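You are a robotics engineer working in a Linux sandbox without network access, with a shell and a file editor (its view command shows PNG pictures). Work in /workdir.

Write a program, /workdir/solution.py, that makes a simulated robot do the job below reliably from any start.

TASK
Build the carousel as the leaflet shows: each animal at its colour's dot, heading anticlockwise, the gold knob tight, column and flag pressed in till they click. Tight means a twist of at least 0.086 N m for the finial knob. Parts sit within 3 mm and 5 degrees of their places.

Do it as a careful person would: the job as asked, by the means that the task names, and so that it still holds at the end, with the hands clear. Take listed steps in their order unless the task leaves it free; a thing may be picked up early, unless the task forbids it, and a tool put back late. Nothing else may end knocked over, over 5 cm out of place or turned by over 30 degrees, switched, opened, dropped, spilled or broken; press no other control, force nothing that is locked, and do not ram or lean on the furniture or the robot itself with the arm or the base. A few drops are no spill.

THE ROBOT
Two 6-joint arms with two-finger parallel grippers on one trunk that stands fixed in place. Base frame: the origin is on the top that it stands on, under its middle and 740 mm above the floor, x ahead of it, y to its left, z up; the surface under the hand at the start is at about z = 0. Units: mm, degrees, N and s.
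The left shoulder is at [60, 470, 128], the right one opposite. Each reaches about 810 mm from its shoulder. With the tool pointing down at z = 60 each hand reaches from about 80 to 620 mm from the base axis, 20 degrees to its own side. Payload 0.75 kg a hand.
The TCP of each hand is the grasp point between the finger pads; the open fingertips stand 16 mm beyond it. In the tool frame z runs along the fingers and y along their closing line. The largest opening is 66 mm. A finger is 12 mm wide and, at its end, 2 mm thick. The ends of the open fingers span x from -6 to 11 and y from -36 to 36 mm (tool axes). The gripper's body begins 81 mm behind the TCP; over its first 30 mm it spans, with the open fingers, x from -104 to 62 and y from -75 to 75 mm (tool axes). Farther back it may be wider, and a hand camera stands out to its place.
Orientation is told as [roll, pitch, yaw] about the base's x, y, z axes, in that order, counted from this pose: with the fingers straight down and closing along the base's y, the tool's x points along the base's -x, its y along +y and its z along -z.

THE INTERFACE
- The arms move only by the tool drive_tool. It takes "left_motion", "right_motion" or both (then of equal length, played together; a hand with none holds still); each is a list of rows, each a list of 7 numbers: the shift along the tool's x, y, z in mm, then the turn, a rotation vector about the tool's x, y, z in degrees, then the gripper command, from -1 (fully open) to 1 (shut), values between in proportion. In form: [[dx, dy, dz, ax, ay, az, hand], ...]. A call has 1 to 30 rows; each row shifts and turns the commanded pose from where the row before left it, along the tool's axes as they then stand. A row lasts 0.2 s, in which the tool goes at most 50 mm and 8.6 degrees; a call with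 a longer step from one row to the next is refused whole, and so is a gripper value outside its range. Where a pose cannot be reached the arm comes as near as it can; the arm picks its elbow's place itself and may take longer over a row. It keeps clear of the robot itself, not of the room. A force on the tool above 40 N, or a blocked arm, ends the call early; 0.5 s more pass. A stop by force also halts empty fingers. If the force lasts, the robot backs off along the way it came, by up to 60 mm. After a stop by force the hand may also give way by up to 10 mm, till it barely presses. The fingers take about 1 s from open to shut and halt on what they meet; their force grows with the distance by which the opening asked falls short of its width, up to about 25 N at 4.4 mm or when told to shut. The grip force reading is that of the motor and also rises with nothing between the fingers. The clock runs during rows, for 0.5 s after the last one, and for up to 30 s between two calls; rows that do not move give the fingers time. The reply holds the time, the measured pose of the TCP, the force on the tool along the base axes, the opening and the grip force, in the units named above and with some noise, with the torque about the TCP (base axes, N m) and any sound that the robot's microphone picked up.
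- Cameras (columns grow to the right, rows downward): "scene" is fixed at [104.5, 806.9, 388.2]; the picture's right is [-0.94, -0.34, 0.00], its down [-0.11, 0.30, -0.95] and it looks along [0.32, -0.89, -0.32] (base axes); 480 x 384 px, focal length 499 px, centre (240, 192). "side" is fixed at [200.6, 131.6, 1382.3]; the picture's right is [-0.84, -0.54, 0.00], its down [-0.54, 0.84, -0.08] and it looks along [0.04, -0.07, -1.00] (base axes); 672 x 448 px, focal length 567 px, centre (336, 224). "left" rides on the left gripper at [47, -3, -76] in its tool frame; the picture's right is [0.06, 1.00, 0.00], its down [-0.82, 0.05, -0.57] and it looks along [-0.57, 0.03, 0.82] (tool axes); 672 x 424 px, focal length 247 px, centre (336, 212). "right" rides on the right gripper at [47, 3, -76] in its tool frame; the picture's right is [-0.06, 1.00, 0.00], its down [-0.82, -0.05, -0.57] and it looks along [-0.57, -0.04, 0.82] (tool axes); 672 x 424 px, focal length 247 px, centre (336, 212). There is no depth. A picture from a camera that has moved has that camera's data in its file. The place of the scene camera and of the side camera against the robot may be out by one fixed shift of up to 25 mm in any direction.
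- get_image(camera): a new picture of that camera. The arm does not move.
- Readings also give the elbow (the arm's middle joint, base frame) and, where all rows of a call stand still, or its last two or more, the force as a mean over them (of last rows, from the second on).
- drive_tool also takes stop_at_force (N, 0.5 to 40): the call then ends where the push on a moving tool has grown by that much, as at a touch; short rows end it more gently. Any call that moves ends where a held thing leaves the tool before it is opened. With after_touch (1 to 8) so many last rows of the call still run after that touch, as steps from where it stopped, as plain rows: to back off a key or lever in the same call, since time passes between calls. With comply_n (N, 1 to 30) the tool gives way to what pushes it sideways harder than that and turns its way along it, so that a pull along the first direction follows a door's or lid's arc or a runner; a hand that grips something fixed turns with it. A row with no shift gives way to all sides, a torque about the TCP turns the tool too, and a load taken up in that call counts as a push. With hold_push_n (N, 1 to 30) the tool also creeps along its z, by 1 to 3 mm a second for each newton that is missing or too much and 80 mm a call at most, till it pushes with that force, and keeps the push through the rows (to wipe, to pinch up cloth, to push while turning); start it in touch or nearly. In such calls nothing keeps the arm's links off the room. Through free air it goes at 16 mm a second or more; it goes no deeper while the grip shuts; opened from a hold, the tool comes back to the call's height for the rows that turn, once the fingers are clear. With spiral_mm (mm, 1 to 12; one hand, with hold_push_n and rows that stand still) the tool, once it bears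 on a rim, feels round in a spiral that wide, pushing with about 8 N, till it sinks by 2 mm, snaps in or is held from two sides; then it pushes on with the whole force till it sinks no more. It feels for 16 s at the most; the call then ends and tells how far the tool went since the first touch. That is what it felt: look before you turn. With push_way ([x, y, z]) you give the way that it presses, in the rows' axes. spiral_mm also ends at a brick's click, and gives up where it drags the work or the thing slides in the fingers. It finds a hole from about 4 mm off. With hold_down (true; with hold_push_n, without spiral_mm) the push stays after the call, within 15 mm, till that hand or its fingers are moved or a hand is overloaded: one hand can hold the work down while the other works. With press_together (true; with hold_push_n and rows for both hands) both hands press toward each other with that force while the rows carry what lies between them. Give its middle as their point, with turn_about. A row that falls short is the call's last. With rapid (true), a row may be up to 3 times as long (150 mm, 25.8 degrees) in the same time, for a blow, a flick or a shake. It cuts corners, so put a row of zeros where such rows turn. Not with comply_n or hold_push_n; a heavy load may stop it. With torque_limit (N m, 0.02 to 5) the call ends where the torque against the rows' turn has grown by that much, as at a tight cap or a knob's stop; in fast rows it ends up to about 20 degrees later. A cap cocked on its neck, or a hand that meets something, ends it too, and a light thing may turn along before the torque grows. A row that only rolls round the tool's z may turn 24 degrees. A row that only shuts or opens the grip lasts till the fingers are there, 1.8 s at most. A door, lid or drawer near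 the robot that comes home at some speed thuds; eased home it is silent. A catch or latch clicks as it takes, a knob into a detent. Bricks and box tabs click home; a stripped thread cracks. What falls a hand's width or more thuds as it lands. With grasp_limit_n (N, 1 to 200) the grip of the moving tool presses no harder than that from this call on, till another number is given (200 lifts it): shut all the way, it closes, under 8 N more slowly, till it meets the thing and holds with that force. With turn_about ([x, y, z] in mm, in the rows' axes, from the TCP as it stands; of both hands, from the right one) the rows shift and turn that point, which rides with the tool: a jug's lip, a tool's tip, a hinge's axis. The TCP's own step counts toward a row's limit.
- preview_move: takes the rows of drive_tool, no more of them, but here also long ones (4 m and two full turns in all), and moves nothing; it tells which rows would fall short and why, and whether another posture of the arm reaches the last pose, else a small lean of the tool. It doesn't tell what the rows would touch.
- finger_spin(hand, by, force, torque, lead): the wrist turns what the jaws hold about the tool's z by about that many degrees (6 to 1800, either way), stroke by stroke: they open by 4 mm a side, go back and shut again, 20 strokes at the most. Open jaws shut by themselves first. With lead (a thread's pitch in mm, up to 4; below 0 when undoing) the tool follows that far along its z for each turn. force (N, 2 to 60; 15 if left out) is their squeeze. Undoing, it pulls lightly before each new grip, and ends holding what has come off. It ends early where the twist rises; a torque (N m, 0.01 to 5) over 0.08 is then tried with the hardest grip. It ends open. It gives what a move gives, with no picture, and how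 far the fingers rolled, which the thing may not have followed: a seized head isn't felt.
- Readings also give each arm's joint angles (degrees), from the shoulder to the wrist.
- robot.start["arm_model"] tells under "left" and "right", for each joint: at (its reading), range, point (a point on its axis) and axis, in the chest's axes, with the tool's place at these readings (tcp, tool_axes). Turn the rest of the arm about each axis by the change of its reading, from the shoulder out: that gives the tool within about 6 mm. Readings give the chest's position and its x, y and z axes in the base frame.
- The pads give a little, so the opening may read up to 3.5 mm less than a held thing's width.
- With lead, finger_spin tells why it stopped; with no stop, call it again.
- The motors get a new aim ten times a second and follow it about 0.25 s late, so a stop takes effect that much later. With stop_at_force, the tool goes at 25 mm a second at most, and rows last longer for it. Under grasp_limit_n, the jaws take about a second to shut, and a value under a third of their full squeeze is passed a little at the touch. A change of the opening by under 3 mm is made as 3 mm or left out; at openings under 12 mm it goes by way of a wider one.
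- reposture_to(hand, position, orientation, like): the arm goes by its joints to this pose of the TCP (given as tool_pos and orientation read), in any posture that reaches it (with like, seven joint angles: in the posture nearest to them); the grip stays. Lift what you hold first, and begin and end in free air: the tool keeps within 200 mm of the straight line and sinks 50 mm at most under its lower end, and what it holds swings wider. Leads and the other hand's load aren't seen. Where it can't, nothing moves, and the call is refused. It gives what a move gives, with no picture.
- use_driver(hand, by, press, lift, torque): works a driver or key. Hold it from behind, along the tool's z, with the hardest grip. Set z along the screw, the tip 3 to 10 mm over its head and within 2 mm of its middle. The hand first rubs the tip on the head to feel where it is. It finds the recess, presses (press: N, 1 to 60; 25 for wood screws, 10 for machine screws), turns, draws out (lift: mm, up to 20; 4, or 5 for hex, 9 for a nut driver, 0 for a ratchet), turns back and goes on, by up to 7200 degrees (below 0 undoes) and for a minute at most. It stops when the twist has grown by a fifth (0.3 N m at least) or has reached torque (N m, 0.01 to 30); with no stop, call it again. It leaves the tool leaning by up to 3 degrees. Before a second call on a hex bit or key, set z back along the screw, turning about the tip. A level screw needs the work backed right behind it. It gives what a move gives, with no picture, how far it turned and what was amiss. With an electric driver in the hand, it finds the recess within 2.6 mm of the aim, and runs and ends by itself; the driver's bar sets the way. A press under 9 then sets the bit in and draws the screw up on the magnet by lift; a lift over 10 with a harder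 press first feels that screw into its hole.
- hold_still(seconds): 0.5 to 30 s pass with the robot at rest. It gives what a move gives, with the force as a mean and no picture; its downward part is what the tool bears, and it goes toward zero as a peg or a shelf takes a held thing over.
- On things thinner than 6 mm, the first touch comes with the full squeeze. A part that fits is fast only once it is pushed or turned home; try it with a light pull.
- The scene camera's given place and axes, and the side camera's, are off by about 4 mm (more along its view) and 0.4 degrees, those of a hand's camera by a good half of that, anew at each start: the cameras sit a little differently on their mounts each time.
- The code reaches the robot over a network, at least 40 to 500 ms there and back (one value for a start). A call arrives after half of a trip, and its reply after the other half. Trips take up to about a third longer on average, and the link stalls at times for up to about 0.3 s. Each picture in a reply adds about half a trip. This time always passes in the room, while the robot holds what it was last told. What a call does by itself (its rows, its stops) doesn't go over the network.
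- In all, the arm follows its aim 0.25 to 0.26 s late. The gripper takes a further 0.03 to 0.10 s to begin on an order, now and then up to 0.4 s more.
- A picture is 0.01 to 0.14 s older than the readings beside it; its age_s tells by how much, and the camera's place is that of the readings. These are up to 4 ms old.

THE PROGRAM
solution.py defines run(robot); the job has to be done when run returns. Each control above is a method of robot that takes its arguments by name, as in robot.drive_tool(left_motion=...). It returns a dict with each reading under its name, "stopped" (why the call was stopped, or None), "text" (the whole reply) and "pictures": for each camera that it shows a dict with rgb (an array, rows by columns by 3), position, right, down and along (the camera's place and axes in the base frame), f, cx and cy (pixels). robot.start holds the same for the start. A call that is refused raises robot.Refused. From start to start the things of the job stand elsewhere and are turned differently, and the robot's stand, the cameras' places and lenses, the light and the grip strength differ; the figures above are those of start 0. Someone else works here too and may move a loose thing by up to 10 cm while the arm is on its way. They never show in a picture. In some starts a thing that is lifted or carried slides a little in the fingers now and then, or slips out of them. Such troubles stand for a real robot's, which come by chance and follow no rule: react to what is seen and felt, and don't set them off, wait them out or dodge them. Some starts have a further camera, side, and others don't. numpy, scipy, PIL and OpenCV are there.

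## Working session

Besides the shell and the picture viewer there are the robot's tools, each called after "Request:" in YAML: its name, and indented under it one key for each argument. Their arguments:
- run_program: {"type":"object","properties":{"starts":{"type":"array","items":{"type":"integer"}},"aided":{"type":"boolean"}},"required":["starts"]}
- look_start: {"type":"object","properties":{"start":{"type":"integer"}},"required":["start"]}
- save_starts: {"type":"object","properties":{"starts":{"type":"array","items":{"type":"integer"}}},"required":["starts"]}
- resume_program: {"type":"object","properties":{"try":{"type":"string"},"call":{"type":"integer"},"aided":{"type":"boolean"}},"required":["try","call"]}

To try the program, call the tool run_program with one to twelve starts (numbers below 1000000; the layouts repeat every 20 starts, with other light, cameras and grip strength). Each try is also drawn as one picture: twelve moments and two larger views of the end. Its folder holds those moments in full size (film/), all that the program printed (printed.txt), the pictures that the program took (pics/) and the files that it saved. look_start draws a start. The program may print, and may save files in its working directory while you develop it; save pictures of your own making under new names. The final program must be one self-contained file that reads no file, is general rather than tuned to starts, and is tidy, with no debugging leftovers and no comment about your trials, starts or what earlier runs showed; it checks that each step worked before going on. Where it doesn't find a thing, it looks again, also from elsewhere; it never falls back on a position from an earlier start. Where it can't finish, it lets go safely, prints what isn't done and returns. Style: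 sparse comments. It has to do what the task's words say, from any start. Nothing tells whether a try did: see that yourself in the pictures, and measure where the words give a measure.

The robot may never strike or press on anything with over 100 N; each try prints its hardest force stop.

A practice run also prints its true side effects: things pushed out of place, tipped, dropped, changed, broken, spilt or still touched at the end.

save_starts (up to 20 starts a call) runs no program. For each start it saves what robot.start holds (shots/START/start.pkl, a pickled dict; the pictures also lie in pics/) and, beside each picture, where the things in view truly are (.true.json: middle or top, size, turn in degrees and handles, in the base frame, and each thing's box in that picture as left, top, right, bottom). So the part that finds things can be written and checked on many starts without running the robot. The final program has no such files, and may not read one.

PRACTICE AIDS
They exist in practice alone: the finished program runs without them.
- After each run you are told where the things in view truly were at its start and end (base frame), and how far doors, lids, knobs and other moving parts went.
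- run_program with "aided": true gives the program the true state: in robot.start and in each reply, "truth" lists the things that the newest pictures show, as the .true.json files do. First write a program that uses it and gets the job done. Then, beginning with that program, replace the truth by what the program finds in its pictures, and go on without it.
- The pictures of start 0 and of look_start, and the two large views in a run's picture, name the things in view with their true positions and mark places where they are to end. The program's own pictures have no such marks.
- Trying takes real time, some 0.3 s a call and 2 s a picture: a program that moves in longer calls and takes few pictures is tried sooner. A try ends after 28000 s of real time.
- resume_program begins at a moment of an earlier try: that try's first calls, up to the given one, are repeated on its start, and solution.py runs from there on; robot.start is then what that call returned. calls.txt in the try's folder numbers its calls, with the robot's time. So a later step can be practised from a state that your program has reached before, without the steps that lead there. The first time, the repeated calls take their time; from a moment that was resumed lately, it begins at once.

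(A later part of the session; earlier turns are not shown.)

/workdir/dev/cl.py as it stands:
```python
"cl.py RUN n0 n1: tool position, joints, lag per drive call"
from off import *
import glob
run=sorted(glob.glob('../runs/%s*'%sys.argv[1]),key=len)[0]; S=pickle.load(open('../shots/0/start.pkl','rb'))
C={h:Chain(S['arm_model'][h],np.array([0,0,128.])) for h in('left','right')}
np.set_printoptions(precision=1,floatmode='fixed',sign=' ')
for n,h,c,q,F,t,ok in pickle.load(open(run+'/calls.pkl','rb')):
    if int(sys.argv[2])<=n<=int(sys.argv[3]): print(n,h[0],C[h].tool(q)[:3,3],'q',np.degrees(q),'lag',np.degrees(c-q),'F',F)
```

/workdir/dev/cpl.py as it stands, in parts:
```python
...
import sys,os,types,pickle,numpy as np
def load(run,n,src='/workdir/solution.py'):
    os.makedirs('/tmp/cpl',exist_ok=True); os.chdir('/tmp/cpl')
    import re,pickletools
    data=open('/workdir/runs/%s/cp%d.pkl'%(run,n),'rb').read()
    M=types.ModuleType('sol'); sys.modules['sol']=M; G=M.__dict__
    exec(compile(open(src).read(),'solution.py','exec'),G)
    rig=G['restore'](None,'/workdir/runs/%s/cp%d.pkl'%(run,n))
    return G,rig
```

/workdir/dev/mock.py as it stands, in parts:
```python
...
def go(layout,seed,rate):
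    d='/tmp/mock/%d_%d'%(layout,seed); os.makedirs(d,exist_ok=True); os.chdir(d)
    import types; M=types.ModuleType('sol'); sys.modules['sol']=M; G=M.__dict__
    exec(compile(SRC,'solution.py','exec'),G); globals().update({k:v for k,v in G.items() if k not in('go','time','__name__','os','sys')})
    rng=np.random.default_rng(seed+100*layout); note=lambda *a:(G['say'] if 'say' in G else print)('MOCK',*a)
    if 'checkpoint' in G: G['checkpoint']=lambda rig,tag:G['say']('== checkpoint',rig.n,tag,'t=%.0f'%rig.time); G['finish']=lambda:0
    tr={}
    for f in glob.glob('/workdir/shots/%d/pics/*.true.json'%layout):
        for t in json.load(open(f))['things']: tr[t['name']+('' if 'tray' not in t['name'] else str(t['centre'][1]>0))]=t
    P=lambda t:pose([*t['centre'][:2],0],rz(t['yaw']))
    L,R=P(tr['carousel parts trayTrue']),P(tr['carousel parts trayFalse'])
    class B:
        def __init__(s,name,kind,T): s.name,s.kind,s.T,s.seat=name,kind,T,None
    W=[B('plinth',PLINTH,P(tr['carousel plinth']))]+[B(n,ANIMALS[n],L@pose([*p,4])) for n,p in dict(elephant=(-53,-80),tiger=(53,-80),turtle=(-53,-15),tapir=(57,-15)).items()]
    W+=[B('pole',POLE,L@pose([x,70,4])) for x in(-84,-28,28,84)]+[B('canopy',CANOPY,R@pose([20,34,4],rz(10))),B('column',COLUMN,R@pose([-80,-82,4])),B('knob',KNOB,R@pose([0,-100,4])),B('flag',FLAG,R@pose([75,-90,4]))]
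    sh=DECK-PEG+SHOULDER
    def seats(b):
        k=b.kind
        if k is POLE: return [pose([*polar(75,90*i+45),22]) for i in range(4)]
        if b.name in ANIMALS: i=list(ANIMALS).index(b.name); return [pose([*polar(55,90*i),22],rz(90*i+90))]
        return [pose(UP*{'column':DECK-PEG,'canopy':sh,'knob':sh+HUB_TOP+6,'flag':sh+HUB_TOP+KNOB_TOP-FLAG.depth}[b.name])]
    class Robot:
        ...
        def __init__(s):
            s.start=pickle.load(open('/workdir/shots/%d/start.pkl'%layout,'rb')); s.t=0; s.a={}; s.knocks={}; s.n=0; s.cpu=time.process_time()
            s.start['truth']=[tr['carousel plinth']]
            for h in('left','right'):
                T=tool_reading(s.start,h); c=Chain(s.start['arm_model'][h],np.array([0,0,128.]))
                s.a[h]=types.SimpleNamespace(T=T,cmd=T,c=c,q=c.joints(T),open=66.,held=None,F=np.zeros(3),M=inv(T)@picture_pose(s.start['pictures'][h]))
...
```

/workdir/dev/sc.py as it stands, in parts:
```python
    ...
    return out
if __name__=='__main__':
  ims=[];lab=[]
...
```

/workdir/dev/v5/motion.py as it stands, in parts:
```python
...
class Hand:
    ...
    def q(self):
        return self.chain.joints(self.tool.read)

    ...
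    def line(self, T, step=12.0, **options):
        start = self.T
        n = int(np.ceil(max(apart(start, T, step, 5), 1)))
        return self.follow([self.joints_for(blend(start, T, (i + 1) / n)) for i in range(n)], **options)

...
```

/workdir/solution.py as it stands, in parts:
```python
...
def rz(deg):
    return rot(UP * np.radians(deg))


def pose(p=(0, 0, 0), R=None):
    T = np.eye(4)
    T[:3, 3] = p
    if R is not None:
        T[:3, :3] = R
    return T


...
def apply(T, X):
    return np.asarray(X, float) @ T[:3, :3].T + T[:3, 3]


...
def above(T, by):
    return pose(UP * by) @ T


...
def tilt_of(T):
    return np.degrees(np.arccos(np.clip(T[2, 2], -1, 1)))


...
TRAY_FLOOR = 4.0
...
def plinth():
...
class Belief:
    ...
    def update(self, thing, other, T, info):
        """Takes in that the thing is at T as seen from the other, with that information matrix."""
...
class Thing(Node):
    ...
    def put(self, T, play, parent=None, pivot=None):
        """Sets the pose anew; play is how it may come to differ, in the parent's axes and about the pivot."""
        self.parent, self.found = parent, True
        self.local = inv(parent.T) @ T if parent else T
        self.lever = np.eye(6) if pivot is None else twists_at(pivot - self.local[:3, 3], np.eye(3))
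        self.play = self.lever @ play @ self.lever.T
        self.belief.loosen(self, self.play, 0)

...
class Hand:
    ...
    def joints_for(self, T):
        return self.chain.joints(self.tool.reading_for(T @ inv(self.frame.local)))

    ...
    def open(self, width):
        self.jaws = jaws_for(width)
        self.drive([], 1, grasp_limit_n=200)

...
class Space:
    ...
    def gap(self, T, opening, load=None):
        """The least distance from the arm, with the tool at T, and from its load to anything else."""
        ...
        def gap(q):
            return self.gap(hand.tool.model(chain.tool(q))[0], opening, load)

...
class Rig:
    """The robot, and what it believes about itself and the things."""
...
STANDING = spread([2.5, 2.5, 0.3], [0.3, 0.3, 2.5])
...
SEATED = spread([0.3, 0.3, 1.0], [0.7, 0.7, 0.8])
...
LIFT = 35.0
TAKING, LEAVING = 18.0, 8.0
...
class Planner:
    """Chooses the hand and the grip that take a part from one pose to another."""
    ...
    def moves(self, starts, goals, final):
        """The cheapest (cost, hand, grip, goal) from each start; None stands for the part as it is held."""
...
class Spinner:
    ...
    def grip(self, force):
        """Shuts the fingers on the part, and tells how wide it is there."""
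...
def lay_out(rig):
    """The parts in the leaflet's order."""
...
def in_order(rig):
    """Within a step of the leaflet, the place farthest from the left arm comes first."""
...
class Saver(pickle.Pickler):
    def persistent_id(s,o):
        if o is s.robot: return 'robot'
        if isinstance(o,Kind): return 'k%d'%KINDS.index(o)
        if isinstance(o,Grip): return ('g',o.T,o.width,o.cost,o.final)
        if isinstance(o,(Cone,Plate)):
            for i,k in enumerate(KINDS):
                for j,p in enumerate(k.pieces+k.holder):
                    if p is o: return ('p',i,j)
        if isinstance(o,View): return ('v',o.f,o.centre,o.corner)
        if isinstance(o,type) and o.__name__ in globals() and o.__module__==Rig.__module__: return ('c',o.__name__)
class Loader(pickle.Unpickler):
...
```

```bash
cd /workdir/dev; export OMP_NUM_THREADS=1 OPENBLAS_NUM_THREADS=1; cat > pc.py <<'E'
"pc.py layouts : planner's choice for each part from the true layout"
import sys,os,types,pickle,json,glob,numpy as np
os.makedirs('/tmp/cpl',exist_ok=True); os.chdir('/tmp/cpl')
M=types.ModuleType('sol'); sys.modules['sol']=M; G=M.__dict__
exec(compile(open('/workdir/solution.py').read(),'solution.py','exec'),G); globals().update({k:v for k,v in G.items() if k not in('__name__','os','sys')})
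def setup(layout):
    tr={}
    for f in glob.glob('/workdir/shots/%d/pics/*.true.json'%layout):
        for t in json.load(open(f))['things']: tr[t['name']+('' if 'tray' not in t['name'] else str(t['centre'][1]>0))]=t
    P=lambda t:pose([*t['centre'][:2],0],rz(t['yaw']))
    L,R=P(tr['carousel parts trayTrue']),P(tr['carousel parts trayFalse'])
    rig=Rig(types.SimpleNamespace(start=pickle.load(open('/workdir/shots/%d/start.pkl'%layout,'rb')))); lay_out(rig)
    rig.plinth.put(P(tr['carousel plinth']),STANDING); rig.plinth.found=True
    at={n:L@pose([*p,4]) for n,p in dict(elephant=(-53,-80),tiger=(53,-80),turtle=(-53,-15),tapir=(57,-15)).items()}
    at.update(canopy=R@pose([20,34,4],rz(10)),column=R@pose([-80,-82,4]),knob=R@pose([0,-100,4]),flag=R@pose([75,-90,4]))
    poles=sorted([L@pose([x,70,4]) for x in(-84,-28,28,84)],key=lambda T:T[1,3]*ORDER)
    for p in rig.parts: p.put(poles.pop(0) if p.name=='pole' else at[p.name],STANDING); p.found=True; p.pieces=p.kind.pieces+p.kind.holder
    clouds=np.vstack([apply(part.T,part.kind.cloud) for part in rig.parts])
    rig.stock,rig.back=clouds[:,:2],max(400,clouds[:,0].max(),rig.plinth.T[0,3]+90)+15; rig.floor=TRAY_FLOOR
    return rig
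ORDER=1
if __name__=='__main__':
  for layout in eval(sys.argv[1]):
    rig=setup(layout); o=[]
    for part in in_order(rig):
        seats=[rig.plinth.T@s for s in part.seats]
        if part.spins: seats=[seats[0]@pose(R=rz(y)) for y in range(0,360,15)]
        P=Planner(rig,part); c,hand,grip,goal=P.moves([part.T],[(0,s) for s in seats],True)[0]
        if hand:
            T=goal@grip.T; e=np.degrees(hand.joints_for(above(T,part.kind.depth+part.kind.rise))[2]); e0=np.degrees(hand.joints_for(above(part.T@grip.T,LIFT))[2])
            if c>2.5 or e<30: o.append('%s/%s c%.1f L%.0f e%.0f(%.0f) g%.0f'%(part.name[:4],hand.name[0],c,180-tilt_of(T),e,e0,P.spaces[hand].gap(T,grip.width+LEAVING)))
        else: o.append(part.name+' NONE'); goal=seats[0]
        part.put(goal,SEATED,rig.plinth); part.built=True
    print(layout,' | '.join(o),flush=True)
E
(python3 pc.py "range(0,10)" > /tmp/p1.txt &  python3 pc.py "range(10,20)" > /tmp/p2.txt; wait; cat /tmp/p1.txt /tmp/p2.txt)
```

```text
0 turt/l c4.5 L40 e71(123) g9 | tapi/l c4.5 L30 e71(87) g5 | tige/l c4.3 L20 e45(102) g4 | elep/l c4.8 L30 e91(116) g4 | pole/l c2.9 L20 e46(102) g7 | knob/r c2.7 L10 e26(129) g9 | flag/r c3.4 L20 e39(121) g7
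1 tige/l c3.6 L40 e68(94) g7 | elep/l c6.4 L30 e75(136) g5 | turt/l c5.2 L25 e90(110) g4 | tapi/l c4.6 L20 e55(94) g4 | pole/l c2.9 L20 e47(113) g7 | cano/r c2.6 L20 e26(117) g15 | knob/r c3.5 L20 e36(113) g8 | flag/r c3.7 L30 e37(114) g7
2 colu/r c0.8 L15 e29(104) g30 | tige/l c3.9 L35 e42(97) g6 | elep/l c6.3 L30 e68(136) g5 | turt/l c5.1 L25 e80(110) g4 | tapi/l c4.6 L40 e27(85) g7 | pole/l c3.4 L20 e30(113) g7 | cano/r c2.6 L20 e24(117) g15 | knob/r c3.6 L20 e35(113) g8 | flag/r c3.8 L30 e36(115) g7
3 colu/r c0.9 L15 e28(107) g30 | elep/l c4.6 L30 e59(118) g5 | tapi/l c5.6 L30 e65(120) g5 | tige/l c4.0 L40 e96(94) g7 | turt/l c5.0 L20 e44(111) g4 | pole/l c3.3 L20 e37(110) g7 | cano/r c2.7 L20 e22(114) g15 | knob/r c3.8 L20 e33(115) g8 | flag/r c3.8 L30 e45(118) g7
4 tapi/l c4.4 L40 e33(95) g7 | elep/l c5.9 L25 e89(126) g4 | turt/l c5.1 L20 e47(116) g4 | tige/l c3.5 L40 e93(105) g7 | cano/r c2.7 L20 e21(109) g15 | knob/r c3.5 L20 e32(126) g8 | flag/r c4.0 L30 e31(105) g7
5 elep/l c5.4 L30 e37(123) g4 | tige/l c4.3 L35 e90(104) g6 | tapi/l c4.1 L40 e54(92) g7 | turt/l c5.3 L30 e106(113) g4 | pole/l c2.7 L20 e45(113) g16 | cano/r c2.5 L20 e25(111) g15 | knob/r c3.2 L20 e35(130) g8 | flag/r c3.7 L30 e36(109) g7
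6 elep/l c4.2 L35 e76(116) g6 | tapi/l c5.7 L30 e75(120) g5 | tige/l c3.9 L40 e104(94) g7 | turt/l c4.6 L20 e58(111) g4 | pole/l c3.0 L20 e53(110) g7 | knob/r c3.4 L20 e40(114) g8 | flag/r c3.7 L30 e39(115) g7
7 turt/l c4.6 L40 e64(130) g9 | tapi/l c5.0 L30 e90(104) g4 | tige/l c4.5 L20 e48(117) g4 | elep/l c5.5 L30 e92(129) g4 | pole/l c2.7 L20 e38(118) g16 | cano/r c2.9 L30 e37(90) g15 | knob/l c3.7 L30 e85(38) g8 | flag/r c4.2 L30 e30(109) g7
8 tapi/l c5.3 L30 e46(116) g5 | elep/l c4.7 L30 e60(113) g4 | turt/l c5.0 L40 e92(123) g9 | tige/l c3.8 L40 e85(89) g7 | pole/l c4.2 L20 e22(105) g7 | knob/r c3.3 L20 e42(114) g8 | flag/r c3.6 L30 e44(115) g7
9 elep/l c6.8 L20 e16(121) g4 | tapi/l c5.0 L30 e86(120) g5 | tige/l c5.4 L25 e82(101) g4 | turt/l c4.7 L30 e66(108) g4 | cano/r c2.2 L20 e27(119) g15 | knob/r c3.6 L20 e37(115) g8 | flag/r c3.9 L30 e37(116) g7
10 elep/l c6.8 L25 e32(129) g4 | tige/l c4.6 L25 e50(79) g4 | tapi/l c4.6 L30 e81(110) g5 | turt/l c4.9 L25 e72(94) g4 | pole/l c7.5 L20 e16(109) g6 | flag/r c3.9 L20 e71(131) g7
11 tige/l c4.0 L25 e58(112) g4 | turt/l c5.4 L30 e100(118) g5 | elep/l c5.0 L30 e66(127) g4 | tapi/l c4.1 L35 e111(100) g5 | pole/l c2.5 L20 e60(110) g13 | pole/l c2.5 L20 e91(119) g9 | cano/r c2.7 L20 e27(115) g15 | knob/r c3.5 L20 e37(112) g8 | flag/r c3.5 L30 e37(113) g7
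12 turt/l c4.2 L40 e54(120) g9 | tapi/l c4.5 L30 e69(87) g5 | tige/l c5.4 L20 e80(123) g4 | elep/l c4.7 L30 e82(115) g4 | pole/l c3.1 L20 e35(100) g7 | knob/r c2.6 L10 e31(131) g9 | flag/r c3.3 L20 e42(122) g7
13 turt/l c6.7 L45 e17(125) g12 | tapi/l c4.8 L30 e60(70) g4 | tige/l c4.4 L20 e66(115) g4 | elep/l c4.3 L30 e65(103) g4 | pole/l c5.0 L50 e33(102) g13 | flag/r c3.6 L20 e58(126) g7
14 tapi/l c4.7 L30 e48(87) g4 | turt/l c4.9 L40 e82(124) g9 | elep/l c5.2 L35 e94(114) g5 | tige/l c4.1 L20 e53(102) g4 | pole/l c2.7 L20 e41(103) g7 | cano/r c2.8 L30 e45(92) g15 | knob/r c3.8 L20 e32(114) g8 | flag/r c3.9 L30 e35(115) g7
15 elep/l c4.8 L35 e30(112) g5 | tige/l c5.4 L25 e87(98) g4 | tapi/l c4.6 L20 e87(110) g4 | turt/l c4.8 L25 e81(104) g4 | flag/r c3.2 L20 e43(120) g7
16 turt/l c5.4 L40 e24(123) g9 | tapi/l c4.9 L40 e85(82) g7 | tige/l c5.0 L20 e75(124) g4 | elep/l c4.5 L30 e71(115) g4 | pole/l c2.8 L20 e37(102) g7 | cano/r c1.3 L10 e24(108) g15 | flag/r c3.1 L20 e45(119) g7
17 elephant NONE | tige/l c5.3 L40 e83(81) g7 | tapi/l c4.0 L30 e75(113) g5 | turt/l c4.7 L25 e54(100) g4 | pole/l c3.1 L35 e41(108) g11 | pole/l c2.8 L35 e45(116) g11 | cano/r c1.5 L10 e22(115) g15 | knob/r c2.6 L10 e33(133) g9 | flag/r c3.5 L20 e44(125) g7
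18 tige/l c3.6 L40 e68(94) g7 | elep/l c6.4 L30 e66(136) g5 | turt/l c5.1 L25 e86(110) g4 | tapi/l c4.9 L20 e45(94) g4 | pole/l c3.2 L20 e36(113) g7 | knob/r c3.4 L10 e17(129) g9 | flag/r c3.5 L20 e34(120) g7
19 tige/l c5.2 L20 e26(101) g4 | turt/l c5.1 L25 e83(107) g4 | elep/l c5.1 L20 e35(119) g4 | tapi/l c4.8 L25 e84(89) g4 | pole/l c2.6 L20 e38(96) g16 | flag/r c3.2 L20 e43(121) g7
```

```bash
cd /workdir/runs; for r in 019* 020*; do echo -n "$r: "; grep -E "canopy turned|stance|TRUE (canopy|plinth)|done (canopy|knob|flag)|TROUBLE.*(canopy|knob)" $r/out.txt | python3 -c "
import sys,re
o=[];c=None;last=None;started=False
for l in sys.stdin:
    w=l.split()
    if w[0]=='TRUE':
        y=float(w[-3])
        if w[1]=='canopy': c=y; 
        else: p=y
        if c is not None and last and last!=w[1]:
            o.append('T%+.0f'%((c-p+45)%90-45)); last=None; continue
        last=w[1] if c is not None or w[1]=='plinth' else None
    elif w[0]=='canopy': o.append(w[-1]); last=None
    elif w[0]=='stance': o.append('['+w[1]+']'); last=None
    elif w[0]=='==': o.append('|'+w[4]+'|'); last=None
    else: o.append('!')
print(' '.join(o))"; done; grep -n "truly" -A22 020_start138/printed.txt | head -5; ls 020_start138
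```

```text
019_start106: T+0 0.3 |canopy| [knob] T+0 T+1 T+0 T+0 T+0 |knob| 0.0 |canopy| |knob| |flag|
019_start111: T+0 -0.3 |canopy| [knob] T+0 T+0 T+0 T+0 T-1 |knob| -0.7 |canopy| |knob| |flag|
019_start112: T+0 T-1 -0.2 |canopy| [knob] T+0 T+0 T+0 T+0 T+0 T-2 T-2 T-2 T-2 [knob] T-1 T-2 T-2 T-2 |knob| -2.0 |canopy| |knob| |flag|
019_start117: T+0 0.7 |canopy| [knob] T+1 T+1 T+1 T+1 T+1 T+0 |knob| 0.5 |canopy| |knob| |flag|
019_start120: T+1 -0.2 |canopy| [knob] T+0 T+0 T+0 T+0 T-1 [knob] T-3 |knob| -2.0 [canopy] T-2 -1.6 |canopy| [knob] T-2 |knob| |flag|
019_start121: T+0 0.4 |canopy| [knob] T+0 T+0 T+0 T+0 T+0 T-1 [canopy] T-2 |knob| -1.8 |canopy| |knob| |flag|
019_start124: T-1 -1.4 |canopy| [knob] T-2 T-2 T-1 T-1 [knob] T-2 [canopy] T-4 |knob| -3.7 [canopy] T-4 -3.0 ! [canopy] T-3 -2.1 ! [canopy] T-3 -1.5 |canopy| [knob] T-4 |knob| |flag|
019_start127: T+0 |canopy| [knob] T+0 T+0 T+1 T+0 |knob| 90.3 [canopy] T+0 -0.0 |canopy| [knob] T+0 |knob| |flag|
019_start135: T+0 -0.1 |canopy| [knob] T+0 T+0 T+0 T-1 [knob] T-2 |knob| -2.1 [canopy] T-2 -1.8 |canopy| [knob] T-2 |knob| |flag|
019_start136: ! T-1 -0.1 |canopy| [knob] T+1 T+1 T+0 T+0 T+0 T-1 [canopy] T-2 |knob| -0.7 |canopy| |knob| |flag|
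019_start138: 
019_start139: ! T+0 0.1 |canopy| [knob] T+0 T+0 T+0 T+0 T-1 |knob| -0.0 |canopy| |knob| |flag|
020_start112: T+0 0.1 |canopy| [knob] T+0 T+0 T+0 T+0 T-1 T-1 T-2 |knob| -0.5 |canopy| |knob| |flag|
020_start120: T+1 0.2 |canopy| [knob] T+0 T+0 T+0 T+0 T-1 |knob| -0.1 |canopy| |knob| |flag|
020_start124: T-1 0.1 |canopy| [knob] T+0 T+0 T+0 T-1 T-2 |knob| -0.6 |canopy| |knob| |flag|
020_start127: T+0 -0.0 |canopy| [knob] T+0 T+0 T+0 T-1 |knob| -0.5 |canopy| |knob| |flag|
020_start138: T+0 3.8 [canopy] 3.8 T-2 -1.4 |canopy| [knob] T-2 T-2 T-2 T-2 T-3 |knob| -2.6 [canopy] -2.6 T-3 -2.6 ! [canopy] -2.6 T-3 -2.5 ! [canopy] -2.5 T-3 -2.4 |canopy| [knob] T-4 |knob| |flag|
020_start142: T+0 -0.0 |canopy| [knob] T+0 T+0 T+0 T-1 |knob| -0.6 |canopy| |knob| |flag|
020_start143: T+0 0.4 |canopy| [knob] T+0 T+1 T+1 T+1 T+0 |knob| 0.6 |canopy| |knob| |flag|
020_start145: T+0 0.5 |canopy| [knob] T+1 T+1 T+1 T+0 T-1 |knob| -0.1 |canopy| |knob| |flag|
020_start148: 
020_start149: T+0 0.5 |canopy| [knob] T+0 T+0 T+0 T+0 T-1 |knob| -0.7 |canopy| |knob| |flag|
020_start150: T+0 -1.1 |canopy| [knob] T-1 T-1 T-1 T-1 |knob| -1.1 |canopy| |knob| |flag|
020_start153: T+0 0.0 |canopy| [knob] T+0 T+0 T+0 T+0 |knob| -0.1 |canopy| |knob| |flag|
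calls.pkl
calls.txt
cp1018.pkl
cp1040.pkl
cp1055.pkl
cp1068.pkl
cp118.pkl
cp151.pkl
cp172.pkl
cp188.pkl
cp213.pkl
cp231.pkl
cp240.pkl
cp266.pkl
cp294.pkl
cp303.pkl
cp324.pkl
cp35.pkl
cp354.pkl
cp362.pkl
cp385.pkl
cp409.pkl
cp419.pkl
cp447.pkl
cp467.pkl
cp475.pkl
cp500.pkl
cp518.pkl
cp526.pkl
cp549.pkl
cp566.pkl
cp574.pkl
cp602.pkl
cp621.pkl
cp629.pkl
cp639.pkl
cp65.pkl
cp659.pkl
cp690.pkl
cp719.pkl
cp767.pkl
cp777.pkl
cp91.pkl
cp920.pkl
cp988.pkl
film
film.png
log.pkl
out.txt
pics
printed.txt
solution.py
```

```bash
cd /workdir/runs; grep -n "plan pole" 020_start153/out.txt | head -4; n=$(grep -n "plan pole" 020_start153/out.txt | head -1 | cut -d: -f1); sed -n "$n,$((n+75))p" 020_start153/out.txt | cut -c1-150 | grep -v "^   \. "; cat > /tmp/t.py <<'E'
import pickle,sys
L=pickle.load(open(sys.argv[1]+'/log.pkl','rb')); last={}
for l in L:
    for t in l['rep'].get('truth',[]):
        if 'tray' in t['name'] or 'plinth' in t['name'] or 'leaflet' in t['name']:
            k=t['name']+str(t['centre'][1]>0 if 'tray' in t['name'] else ''); v=(t['centre'][0],t['centre'][1],t['yaw'])
            if k not in last or max(abs(a-b) for a,b in zip(v,last[k][0]))>2.5: print(l['n'],'(prev seen %s)'%(last[k][1] if k in last else '-'),k,v); last[k]=[v,l['n']]
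            last[k][1]=l['n']
E
python3 /tmp/t.py 020_start153; python3 /tmp/t.py 020_start142
```

```text
363:plan pole right fetch True [375.72 -82.17  21.26] lean 50 t=504
369:plan pole right held True [375.74 -82.3   21.23] lean 48 t=533
429:plan pole left fetch True [269.87 -92.79  21.58] lean 20 t=586
440:plan pole left fetch True [269.89 -92.8   21.58] lean 20 t=615
plan pole right fetch True [375.72 -82.17  21.26] lean 50 t=504
     see #324 r pole True 124 0.92 [-1.    0.58  0.94] [ 0.12  0.01 10.45] chi 5 
     see #326 r pole True 156 0.92 [ 0.03  0.09 -0.06] [ 0.03  0.04 -0.17] chi 1 
   miss [ 0.07 -0.56 -0.45]
   opening 8.4
     see #333 r pole True 136 0.96 [ 1.88  1.85 -0.95] [ 1.83 -1.57  0.13] chi 1 
plan pole right held True [375.74 -82.3   21.23] lean 48 t=533
     see #335 r plinth True 180 0.89 [ 0.01 -0.05  0.  ] [-0. -0. -0.] chi 1 
     see #335 r pole True 221 0.9 [-13.95  10.6    1.62] [ 9.16 12.05  0.35] chi 55 gain 0.56
   vantage 70 [ 78.  41. 211.  18. -34.] 0.51
     see #338 l plinth True 155 0.81 [-0.01 -0.05 -0.  ] [ 0. -0. -0.] chi 1 
     see #339 r plinth True 188 0.82 [ 0.05 -0.    0.  ] [-0. -0.  0.] chi 1 
     see #338 l pole True 56 0.84 [0.1  0.04 0.54] [0.24 0.32 0.14] chi 5 
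     see #339 r pole True 230 0.78 [ 0.08  0.06 -0.05] [ 0.03 -0.12 -0.08] chi 2 
   misfit [-0.48 -1.48 33.16] [-0.01  0.49  0.  ]
     see #341 l plinth True 139 0.81 [-0.   -0.01 -0.  ] [ 0.  0. -0.] chi 1 
     see #342 r plinth True 172 0.78 [-0.02 -0.04  0.01] [-0. -0. -0.] chi 3 
     see #341 l pole True 56 0.93 [ 0.07 -0.02  0.14] [-0.02  0.01  0.05] chi 5 
     see #342 r pole True 230 0.77 [ 0.03  0.03 -0.02] [ 0.03 -0.04 -0.04] chi 2 
   misfit [-0.16 -1.22 28.84] [-0.17 -0.19  0.  ]
== checkpoint 342 hover pole t=554 real 898
   TRUE pole [440.0, 273.0, 63.0] yaw 178.0 tilt 0
   TRUE pole [438.0, 217.0, 63.0] yaw 178.0 tilt 0
   TRUE pole [437.0, 161.0, 63.0] yaw 179.0 tilt 0
   TRUE pole [377.0, -86.0, 109.0] yaw -77.0 tilt 1
   TRUE plinth [319.0, -37.0, 20.0] yaw -175.0 tilt 0
== checkpoint 368 in pole t=578 real 934
   p   0.8 [ 0.12 -0.24] [-0.41  1.13 -0.55] [0.2 0.1 2.7]
   P   0.4 [-2.  -0.8  6.2]
     see #371 l plinth True 146 0.8 [-0.26 -0.27  0.  ] [-0.    0.   -0.06] chi 0 
     see #372 r plinth True 153 0.82 [ 0.11  0.17 -0.  ] [-0.   -0.    0.07] chi 2 
     see #371 l pole True 31 0.94 [0.15 0.3  0.38] [0.39 0.21 0.19] chi 1 
     see #372 r pole True 196 0.85 [-0.71  0.02 -0.24] [-0.06  0.31 -0.19] chi 8 
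   misfit [0.11 0.42 0.62] [ 1.1  -0.09 -0.  ]
     see #376 l plinth True 143 0.79 [-0.02 -0.   -0.  ] [-0. -0. -0.] chi 0 
     see #377 r plinth True 141 0.79 [0.04 0.05 0.  ] [-0.   -0.    0.01] chi 2 
   misfit [0.03 0.05 0.59] [ 0.42 -0.11 -0.  ]
== checkpoint 377 done pole t=586 real 949
plan pole left fetch True [269.87 -92.79  21.58] lean 20 t=586
     see #381 l pole False 83 0.0 [0. 0. 0.] [0. 0. 0.] chi -1 
TROUBLE the pole is not where it was
     see #384 l pole False 68 0.0 [0. 0. 0.] [0. 0. 0.] chi -1 
     see #384 l pole False 68 0.0 [0. 0. 0.] [0. 0. 0.] chi -1 
     spot #384 pole True [438.44 216.73  59.18] yaw 5 tilt 1 [(65, 0.95), (66, 0.89), (46, 0.98), (65, 0.97), (69, 0.0), (70, 0.0), (61, 0.0), (61, 0.
     spot #384 pole True [435.01 161.99  61.67] yaw -0 tilt 0 [(66, 0.91), (47, 0.98), (68, 0.0), (47, 0.0), (70, 0.0), (49, 0.0), (61, 0.0), (63, 0.4
     spot #384 pole True [439.94 274.24  58.99] yaw -2 tilt 1 [(66, 0.88), (67, 0.0), (66, 0.0), (44, 0.95), (0, 0.0), (0, 0.0), (61, 0.0), (63, 0.35)
     see #386 l pole True 66 0.94 [-3.11  1.99  3.36] [-0.46 -0.46  9.71] chi 1 
     see #386 l pole True 69 0.9 [-1.16  0.99  1.06] [ -0.12   0.03 -16.43] chi 1 
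3 (prev seen -) carousel plinth (319.0, -36.0, -175.0)
3 (prev seen -) carousel parts trayTrue (338.0, 238.0, -89.0)
3 (prev seen -) carousel parts trayFalse (329.0, -318.0, -96.0)
3 (prev seen -) carousel leaflet (596.0, -50.0, -89.0)
335 (prev seen 333) carousel parts trayTrue (367.0, 190.0, -92.0)
701 (prev seen 679) carousel plinth (318.0, -40.0, -175.0)
814 (prev seen 791) carousel plinth (316.0, -43.0, -177.0)
3 (prev seen -) carousel plinth (363.0, 27.0, -28.0)
3 (prev seen -) carousel parts trayFalse (322.0, -264.0, -96.0)
3 (prev seen -) carousel parts trayTrue (322.0, 310.0, -90.0)
3 (prev seen -) carousel leaflet (597.0, 30.0, -90.0)
60 (prev seen 57) carousel plinth (327.0, 76.0, -30.0)
```

```bash
cd /workdir/dev; export OMP_NUM_THREADS=1 OPENBLAS_NUM_THREADS=1; python3 cl.py 020_start153 322 340; python3 - <<'E'
import pickle
L=pickle.load(open('/workdir/runs/020_start153/log.pkl','rb'))
for l in L:
    if l['n'] in (326,333,335):
        print(l['n'],[(t['centre'],t['tilt']) for t in l['rep']['truth'] if 'pole' in t['name']],[(t['centre'],t.get('size')) for t in l['rep']['truth'] if 'tray' in t['name']])
E
grep -n "#33[0-9]" ../runs/020_start153/out.txt | grep -v see; cat mont.py; ls ../runs/020_start153/pics | head -3
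```

```text
322 r [ 386.5  120.5  107.7] q [ 64.8  51.6  53.6 -26.2  29.7  34.4] lag [ 0.1  0.2 -0.0 -0.4 -1.0  0.9] F [-3.4 -7.7  0.3]
323 r [ 387.1  121.8  108.2] q [ 64.8  51.7  53.8 -26.9  28.8  35.3] lag [-0.1 -0.6  0.5  0.0 -0.4  0.4] F [ 1.8  3.2  1.0]
325 r [ 399.5  136.5   92.0] q [ 64.3  57.2  46.6 -25.0  30.5  32.7] lag [-0.3  0.0 -0.0  0.5 -0.1 -0.4] F [-3.6 -8.7  1.0]
327 r [ 403.4  140.9   88.0] q [ 64.2  58.9  44.1 -24.4  31.2  32.0] lag [-0.3  0.0 -0.0  0.9 -0.6 -0.5] F [ -5.1 -10.3  -1.2]
328 r [ 404.3  142.9   90.1] q [ 64.0  58.9  44.1 -23.7  30.1  31.8] lag [-0.2 -0.6  0.6  0.5 -0.3 -0.2] F [ 1.9  5.5  2.3]
329 r [ 403.6  141.8   88.8] q [ 64.1  58.9  44.1 -24.2  30.7  32.0] lag [ 0.0 -0.7  0.6  0.3 -0.3  0.2] F [ 1.0  1.0  0.6]
330 r [ 409.9  149.2   82.4] q [ 63.8  61.8  40.0 -22.7  31.6  30.3] lag [-0.3 -0.0  0.2  0.5 -0.4 -0.2] F [ -5.1 -10.3  -0.7]
331 r [ 410.7  149.3   82.9] q [ 63.7  61.9  39.5 -21.9  32.0  29.6] lag [-0.2 -0.2  0.7 -0.2 -0.7  0.5] F [ -5.5 -10.3  -0.6]
332 r [ 409.8  149.3   99.2] q [ 63.6  61.9  35.6 -18.4  37.2  25.5] lag [-0.1 -2.3  0.5 -0.1 -0.7  0.3] F [-1.8 -1.4 -3.0]
334 r [382.1 -88.2 145.4] q [  33.2   47.2   53.8   45.9   94.0 -109.5] lag [-0.3 -2.0  0.8  0.5  0.2 -0.5] F [ 7.4  5.2 -0.1]
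336 l [276.5 -93.0 146.1] q [ -79.7   63.8   17.3   34.3   91.1 -122.1] lag [ 0.2 -0.5  1.3 -0.4 -0.8 -0.4] F [-0.4  3.8  0.0]
337 r [376.6 -86.8 136.6] q [  37.7   42.9   56.6   33.3   87.6 -105.4] lag [ 0.1 -2.1  0.8 -0.2 -0.4  0.3] F [ 7.5  5.8  0.5]
340 r [376.2 -86.1 132.4] q [  38.0   42.9   57.2   32.7   86.6 -105.7] lag [ 0.0 -1.1  1.2  0.2 -0.7 -0.5] F [ 4.8  3.9  1.0]
326 [([406.0, 323.0, 63.0], 0), ([407.0, 267.0, 63.0], 0), ([408.0, 211.0, 63.0], 0), ([409.0, 155.0, 63.0], 0)] [([338.0, 238.0, 13.0], [240.0, 250.0, 26.0])]
333 [([406.0, 323.0, 63.0], 0), ([407.0, 267.0, 63.0], 0), ([408.0, 211.0, 63.0], 0), ([408.0, 154.0, 80.0], 1)] [([338.0, 238.0, 13.0], [240.0, 250.0, 26.0])]
335 [([440.0, 273.0, 63.0], 0), ([438.0, 217.0, 63.0], 0), ([437.0, 161.0, 63.0], 0), ([378.0, -84.0, 122.0], 14)] [([329.0, -318.0, 10.0], [250.0, 270.0, 20.0]), ([367.0, 190.0, 13.0], [240.0, 250.0, 26.0])]
import sys,cv2,numpy as np
def mont(ims,out,cols=2,labels=None):
    h=max(i.shape[0] for i in ims);w=max(i.shape[1] for i in ims)
    L=[]
    for k,i in enumerate(ims):
        c=np.zeros((h,w,3),np.uint8);c[:i.shape[0],:i.shape[1]]=i
        if labels: cv2.putText(c,str(labels[k]),(4,16),0,.55,(255,0,255),2)
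        L.append(c)
    while len(L)%cols: L.append(np.zeros_like(c))
    cv2.imwrite(out,np.vstack([np.hstack(L[i:i+cols]) for i in range(0,len(L),cols)]))
if __name__=='__main__':
    cols=int(sys.argv[1]); fs=sys.argv[2:]
    mont([cv2.imread(f) for f in fs],'/tmp/m.png',cols,[f.split('/')[-1][:-4] for f in fs])
000_left.json
000_left.png
000_right.json
```

```bash
cd /workdir/dev; export OMP_NUM_THREADS=1 OPENBLAS_NUM_THREADS=1; python3 cl.py 020_start142 50 64; sed -n '/#5[0-9] /,/#6[0-2] /p' ../runs/020_start142/out.txt | head -24 | cut -c1-140; cat > lag.py <<'E'
import pickle,sys,glob,numpy as np
np.set_printoptions(suppress=True,linewidth=170,precision=2)
import matplotlib; matplotlib.use('Agg'); import matplotlib.pyplot as plt
fig,ax=plt.subplots(4,3,figsize=(15,13))
for r,run in enumerate(['020_start153','020_start142','020_start120','020_start149']):
    C=pickle.load(open('/workdir/runs/%s/calls.pkl'%run,'rb'))
    for h,mk in (('left','o'),('right','x')):
        c=[x for x in C if x[1]==h]; q=np.array([x[3] for x in c]); cmd=np.array([x[2] for x in c]); dq=np.degrees(np.diff(q,axis=0)); q=q[1:]; lag=np.degrees(cmd[1:]-q)
        s=q[:,1]+q[:,2]; hand=np.sin(s)*np.cos(q[:,4])+np.cos(s)*np.sin(q[:,4])*np.cos(q[:,3])
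        M={1:np.sin(q[:,1])+.6*np.sin(s)+.2*hand,2:np.sin(s)+.35*hand,4:np.cos(s)*np.sin(q[:,4])*0+np.sin(s)*(-np.sin(q[:,4]))*0+(np.sin(s)*np.cos(q[:,4])*np.cos(q[:,3])+np.cos(s)*np.sin(q[:,4]))}
        for k,j in enumerate((1,2,4)):
            m=abs(dq[:,j])>.3
            ax[r,k].scatter(M[j][m],lag[m,j],c=np.where(dq[m,j]>0,'r','b'),marker=mk,s=9,linewidths=.7); ax[r,k].set_title('%s J%d'%(run,j+1)); ax[r,k].set_ylim(-3,2); ax[r,k].grid(True)
plt.tight_layout(); plt.savefig('/tmp/m.png',dpi=70)
E
python3 lag.py
```

```text
51 l [254.8 -29.7 231.0] q [-81.1  20.2  86.7  64.6  39.7 -77.3] lag [-0.1 -0.7 -0.1 -0.5 -0.0  0.0] F [ 0.4 -3.2  0.3]
53 l [274.1 -19.3 227.3] q [-67.2  17.8  82.9   4.0  32.4  -0.7] lag [ 0.3 -1.4 -0.4 -0.7 -0.0  0.5] F [-0.3 -0.2 -2.6]
55 l [ 217.0  338.4  273.7] q [-44.0 -23.8 101.8   4.1  92.1  -3.3] lag [ 0.6  0.1 -0.1 -0.3  0.6  0.4] F [ 1.6 -2.7  1.8]
56 r [ 358.3   25.3  201.8] q [61.3 55.8 15.5 -7.0 96.9 34.0] lag [ 0.1  0.4 -0.2 -0.1  0.1  0.1] F [-4.6 -9.0 -5.4]
58 l [ 349.4  111.7   91.0] q [-35.7  26.5  96.4 -52.3  50.4  67.5] lag [-0.2  0.7  0.3  0.1 -0.3 -0.4] F [ 1.2 -0.3  2.0]
59 r [ 359.7   25.6  182.3] q [61.2 55.6 19.7 -6.8 94.2 33.8] lag [-0.2 -1.9  0.2  0.4 -0.1 -0.3] F [ 4.2  5.3  0.4]
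62 r [ 359.1   25.3  205.6] q [ 61.2  60.6   5.4  -6.9 103.0  32.2] lag [-0.0  2.9 -5.0 -0.2  2.6 -0.7] F [-0.8 -3.8 -1.2]
63 r [ 205.9 -329.2  275.5] q [ 42.1 -25.1 102.3   2.0  91.3   1.3] lag [ 0.2  0.5 -0.4 -0.2  0.2 -0.1] F [ 1.9  3.0  2.3]
64 l [ 318.9  100.9  218.7] q [-56.7  28.0  58.3   3.9  91.5  -0.5] lag [-0.0  0.5 -0.2 -0.3  0.1  0.2] F [-3.0  6.0 -2.8]
     see #50 l column True 90 0.86 [0.02 0.52 0.49] [0.04 0.06 0.01] chi 2 
   peg -25 18.0 0.75 0.52
     see #52 l column True 97 0.58 [-0.03  0.05 -0.14] [-0.    0.04  0.04] chi 2 
   peg 25 21.5 0.78 0.52
     see #54 l column True 101 0.56 [ 0.06 -0.03  0.02] [0.01 0.05 0.03] chi 2 
   peg 0 36.0 0.76 0.48
   squared
plan column right held True [364.68  23.41  22.08] lean 15 t=117
     see #57 r plinth True 210 0.89 [-0.09 -0.05  0.01] [-0.    0.   -0.01] chi 1 
     see #57 r column True 128 0.77 [ 0.8   0.04 -0.28] [ 0.04 -0.42  0.02] chi 0 
   vantage 70 [-28.  22. 178.   8. -23.] 0.60
     see #60 l plinth False 331 0.05 [0. 0. 0.] [0. 0. 0.] chi -1 Traceback (most recent call last):
  File "/workdir/dev/lag.py", line 3, in <module>
    import matplotlib; matplotlib.use('Agg'); import matplotlib.pyplot as plt
    ^^^^^^^^^^^^^^^^^
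ModuleNotFoundError: No module named 'matplotlib'
```

```bash
cd /workdir/dev; export OMP_NUM_THREADS=1 OPENBLAS_NUM_THREADS=1; cat > lag.py <<'E'
import pickle,sys,glob,numpy as np,cv2
np.set_printoptions(suppress=True,linewidth=170,precision=2)
im=np.full((1000,1200,3),255,np.uint8)
for r,run in enumerate(['020_start153','020_start142','020_start120','020_start149']):
    C=pickle.load(open('/workdir/runs/%s/calls.pkl'%run,'rb'))
    for h,mk in (('left',0),('right',1)):
        c=[x for x in C if x[1]==h]; q=np.array([x[3] for x in c]); cmd=np.array([x[2] for x in c]); dq=np.degrees(np.diff(q,axis=0)); q=q[1:]; lag=np.degrees(cmd[1:]-q)
        s=q[:,1]+q[:,2]; hand=np.sin(s)*np.cos(q[:,4])+np.cos(s)*np.sin(q[:,4])*np.cos(q[:,3])
        M={1:(np.sin(q[:,1])+.6*np.sin(s)+.2*hand)/1.7,2:(np.sin(s)+.35*hand)/1.4,4:(np.sin(s)*np.cos(q[:,4])*np.cos(q[:,3])+np.cos(s)*np.sin(q[:,4]))}
        for k,j in enumerate((1,2,4)):
            m=abs(dq[:,j])>.3
            for y in (-3,-2,-1,0,1): cv2.line(im,(k*400+10,r*250+int((1.5-y)*50)),(k*400+390,r*250+int((1.5-y)*50)),(200,200,200) if y else (0,0,0))
            for x,y,d in zip(M[j][m],lag[m,j],dq[m,j]):
                if -3.4<y<1.5: cv2.circle(im,(k*400+90+int(np.clip(x,-.3,1)*290),r*250+int((1.5-y)*50)),2,((0,0,255),(0,160,255))[mk] if d>0 else ((255,0,0),(200,200,0))[mk],-1)
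cv2.imwrite('/tmp/m.png',im)
E
python3 lag.py
```

```text
(no output)
```

View /tmp/m.png

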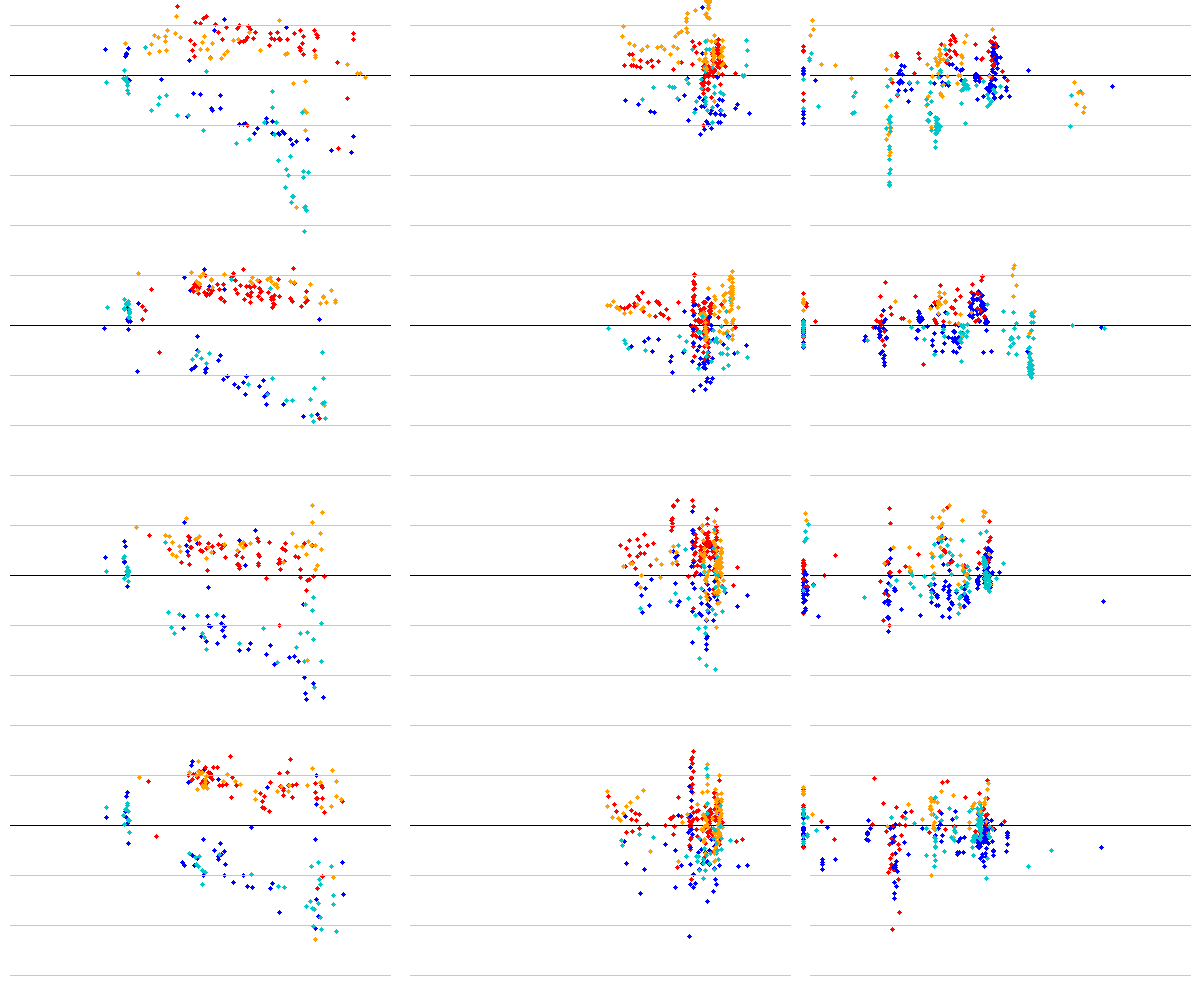

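```bash
cd /workdir/dev; export OMP_NUM_THREADS=1 OPENBLAS_NUM_THREADS=1; cat > lag2.py <<'E'
import pickle,sys,glob,numpy as np
from scipy.optimize import least_squares
np.set_printoptions(suppress=True,linewidth=170,precision=2)
for j in (1,2):
  R=[]
  for run in sorted(glob.glob('/workdir/runs/020*')):
    C=pickle.load(open(run+'/calls.pkl','rb'))
    for h in ('left','right'):
        c=[x for x in C if x[1]==h]; q=np.array([x[3] for x in c]); cmd=np.array([x[2] for x in c]); dq=np.degrees(np.diff(q,axis=0)); q=q[1:]; lag=np.degrees(cmd[1:]-q)
        m=(abs(dq[:,j])>.5)&(abs(dq[:,j])<12)&(np.sign(dq[:,j])*(lag[:,j]+.3*(j==1))>0)&(q[:,2]>.4)
        w=np.sign(dq[m,j]); M=np.sin(q[m,1])-.5 if j==1 else np.sin(q[m,1]+q[m,2])-.9; y=lag[m,j]
        if m.sum()<25: continue
        o=[]
        for A in (np.c_[1+0*w,w],np.c_[1+0*w,w,M,w*M]):
            s=least_squares(lambda x:A@x-y,np.zeros(A.shape[1]),loss='soft_l1',f_scale=.15); o+=[*s.x,np.median(abs(s.fun)),np.percentile(abs(s.fun),90)]
        R.append(o)
  R=np.array(R); print(j+1,len(R),'\n',R.mean(0),'\n',R.std(0))
E
python3 lag2.py
```

```text
2 22 
 [-0.18  0.99  0.21  0.6  -0.34  1.08 -0.89  0.62  0.14  0.39] 
 [0.16 0.1  0.05 0.14 0.27 0.12 0.34 0.29 0.03 0.09]
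3 23 
 [-0.06  0.54  0.22  0.6  -0.07  0.54  0.36  0.77  0.2   0.57] 
 [0.17 0.1  0.08 0.26 0.18 0.09 0.92 0.84 0.06 0.24]
```

```bash
cd /workdir/dev; export OMP_NUM_THREADS=1 OPENBLAS_NUM_THREADS=1; mkdir -p v6; cp geom.py kin.py kit.py world.py motion.py sight.py plan.py task.py v6/; cat ed.py; grep -n "slack.lead\|slack.learn" *.py | grep -v "^x\|_v1"; sed -n '/^class Thing/,/^class View/p' world.py
```

```text
def sub(f,a,b):
    s=open(f).read(); assert s.count(a)==1,(f,a,s.count(a)); open(f,'w').write(s.replace(a,b))
def between(f,start,end,new):
    s=open(f).read(); i=s.index(start); j=s.index(end,i); open(f,'w').write(s[:i]+new+s[j:])
motion.py:173:        self.drive([self.chain.tool(self.q + self.slack.lead(way) + force * down / JOINT_STIFFNESS)])
motion.py:187:            commands.append(self.chain.tool(q + self.slack.lead(way)))
motion.py:191:            self.slack.learn(way, self.chain.joints(self.command) - self.q, self.q - trail[0])
class Thing(Node):
    def __init__(self, belief, name, kind):
        super().__init__(belief, spread(1, 1))
        self.name, self.kind, self.pieces = name, kind, kind.pieces + kind.holder
        self.found = self.missed = self.built = False
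        self.play, self.lever = spread(1, 1), np.eye(6)

    def put(self, T, play, parent=None, pivot=None):
        """Sets the pose anew; play is how it may come to differ, in the parent's axes and about the pivot."""
        self.parent, self.found = parent, True
        self.local = inv(parent.T) @ T if parent else T
        self.lever = np.eye(6) if pivot is None else twists_at(pivot - self.local[:3, 3], np.eye(3))
        self.play = self.lever @ play @ self.lever.T
        self.belief.loosen(self, self.play, 0)

    @property
    def middle(self):
        return apply(self.T, self.kind.middle)


# ---------------------------------------------------------------- pictures

GAMMA = 2.2


def picture_pose(picture):
    U, _, V = np.linalg.svd(np.c_[picture['right'], picture['down'], picture['along']])
    return pose(picture['position'], U @ V)


class View:
```

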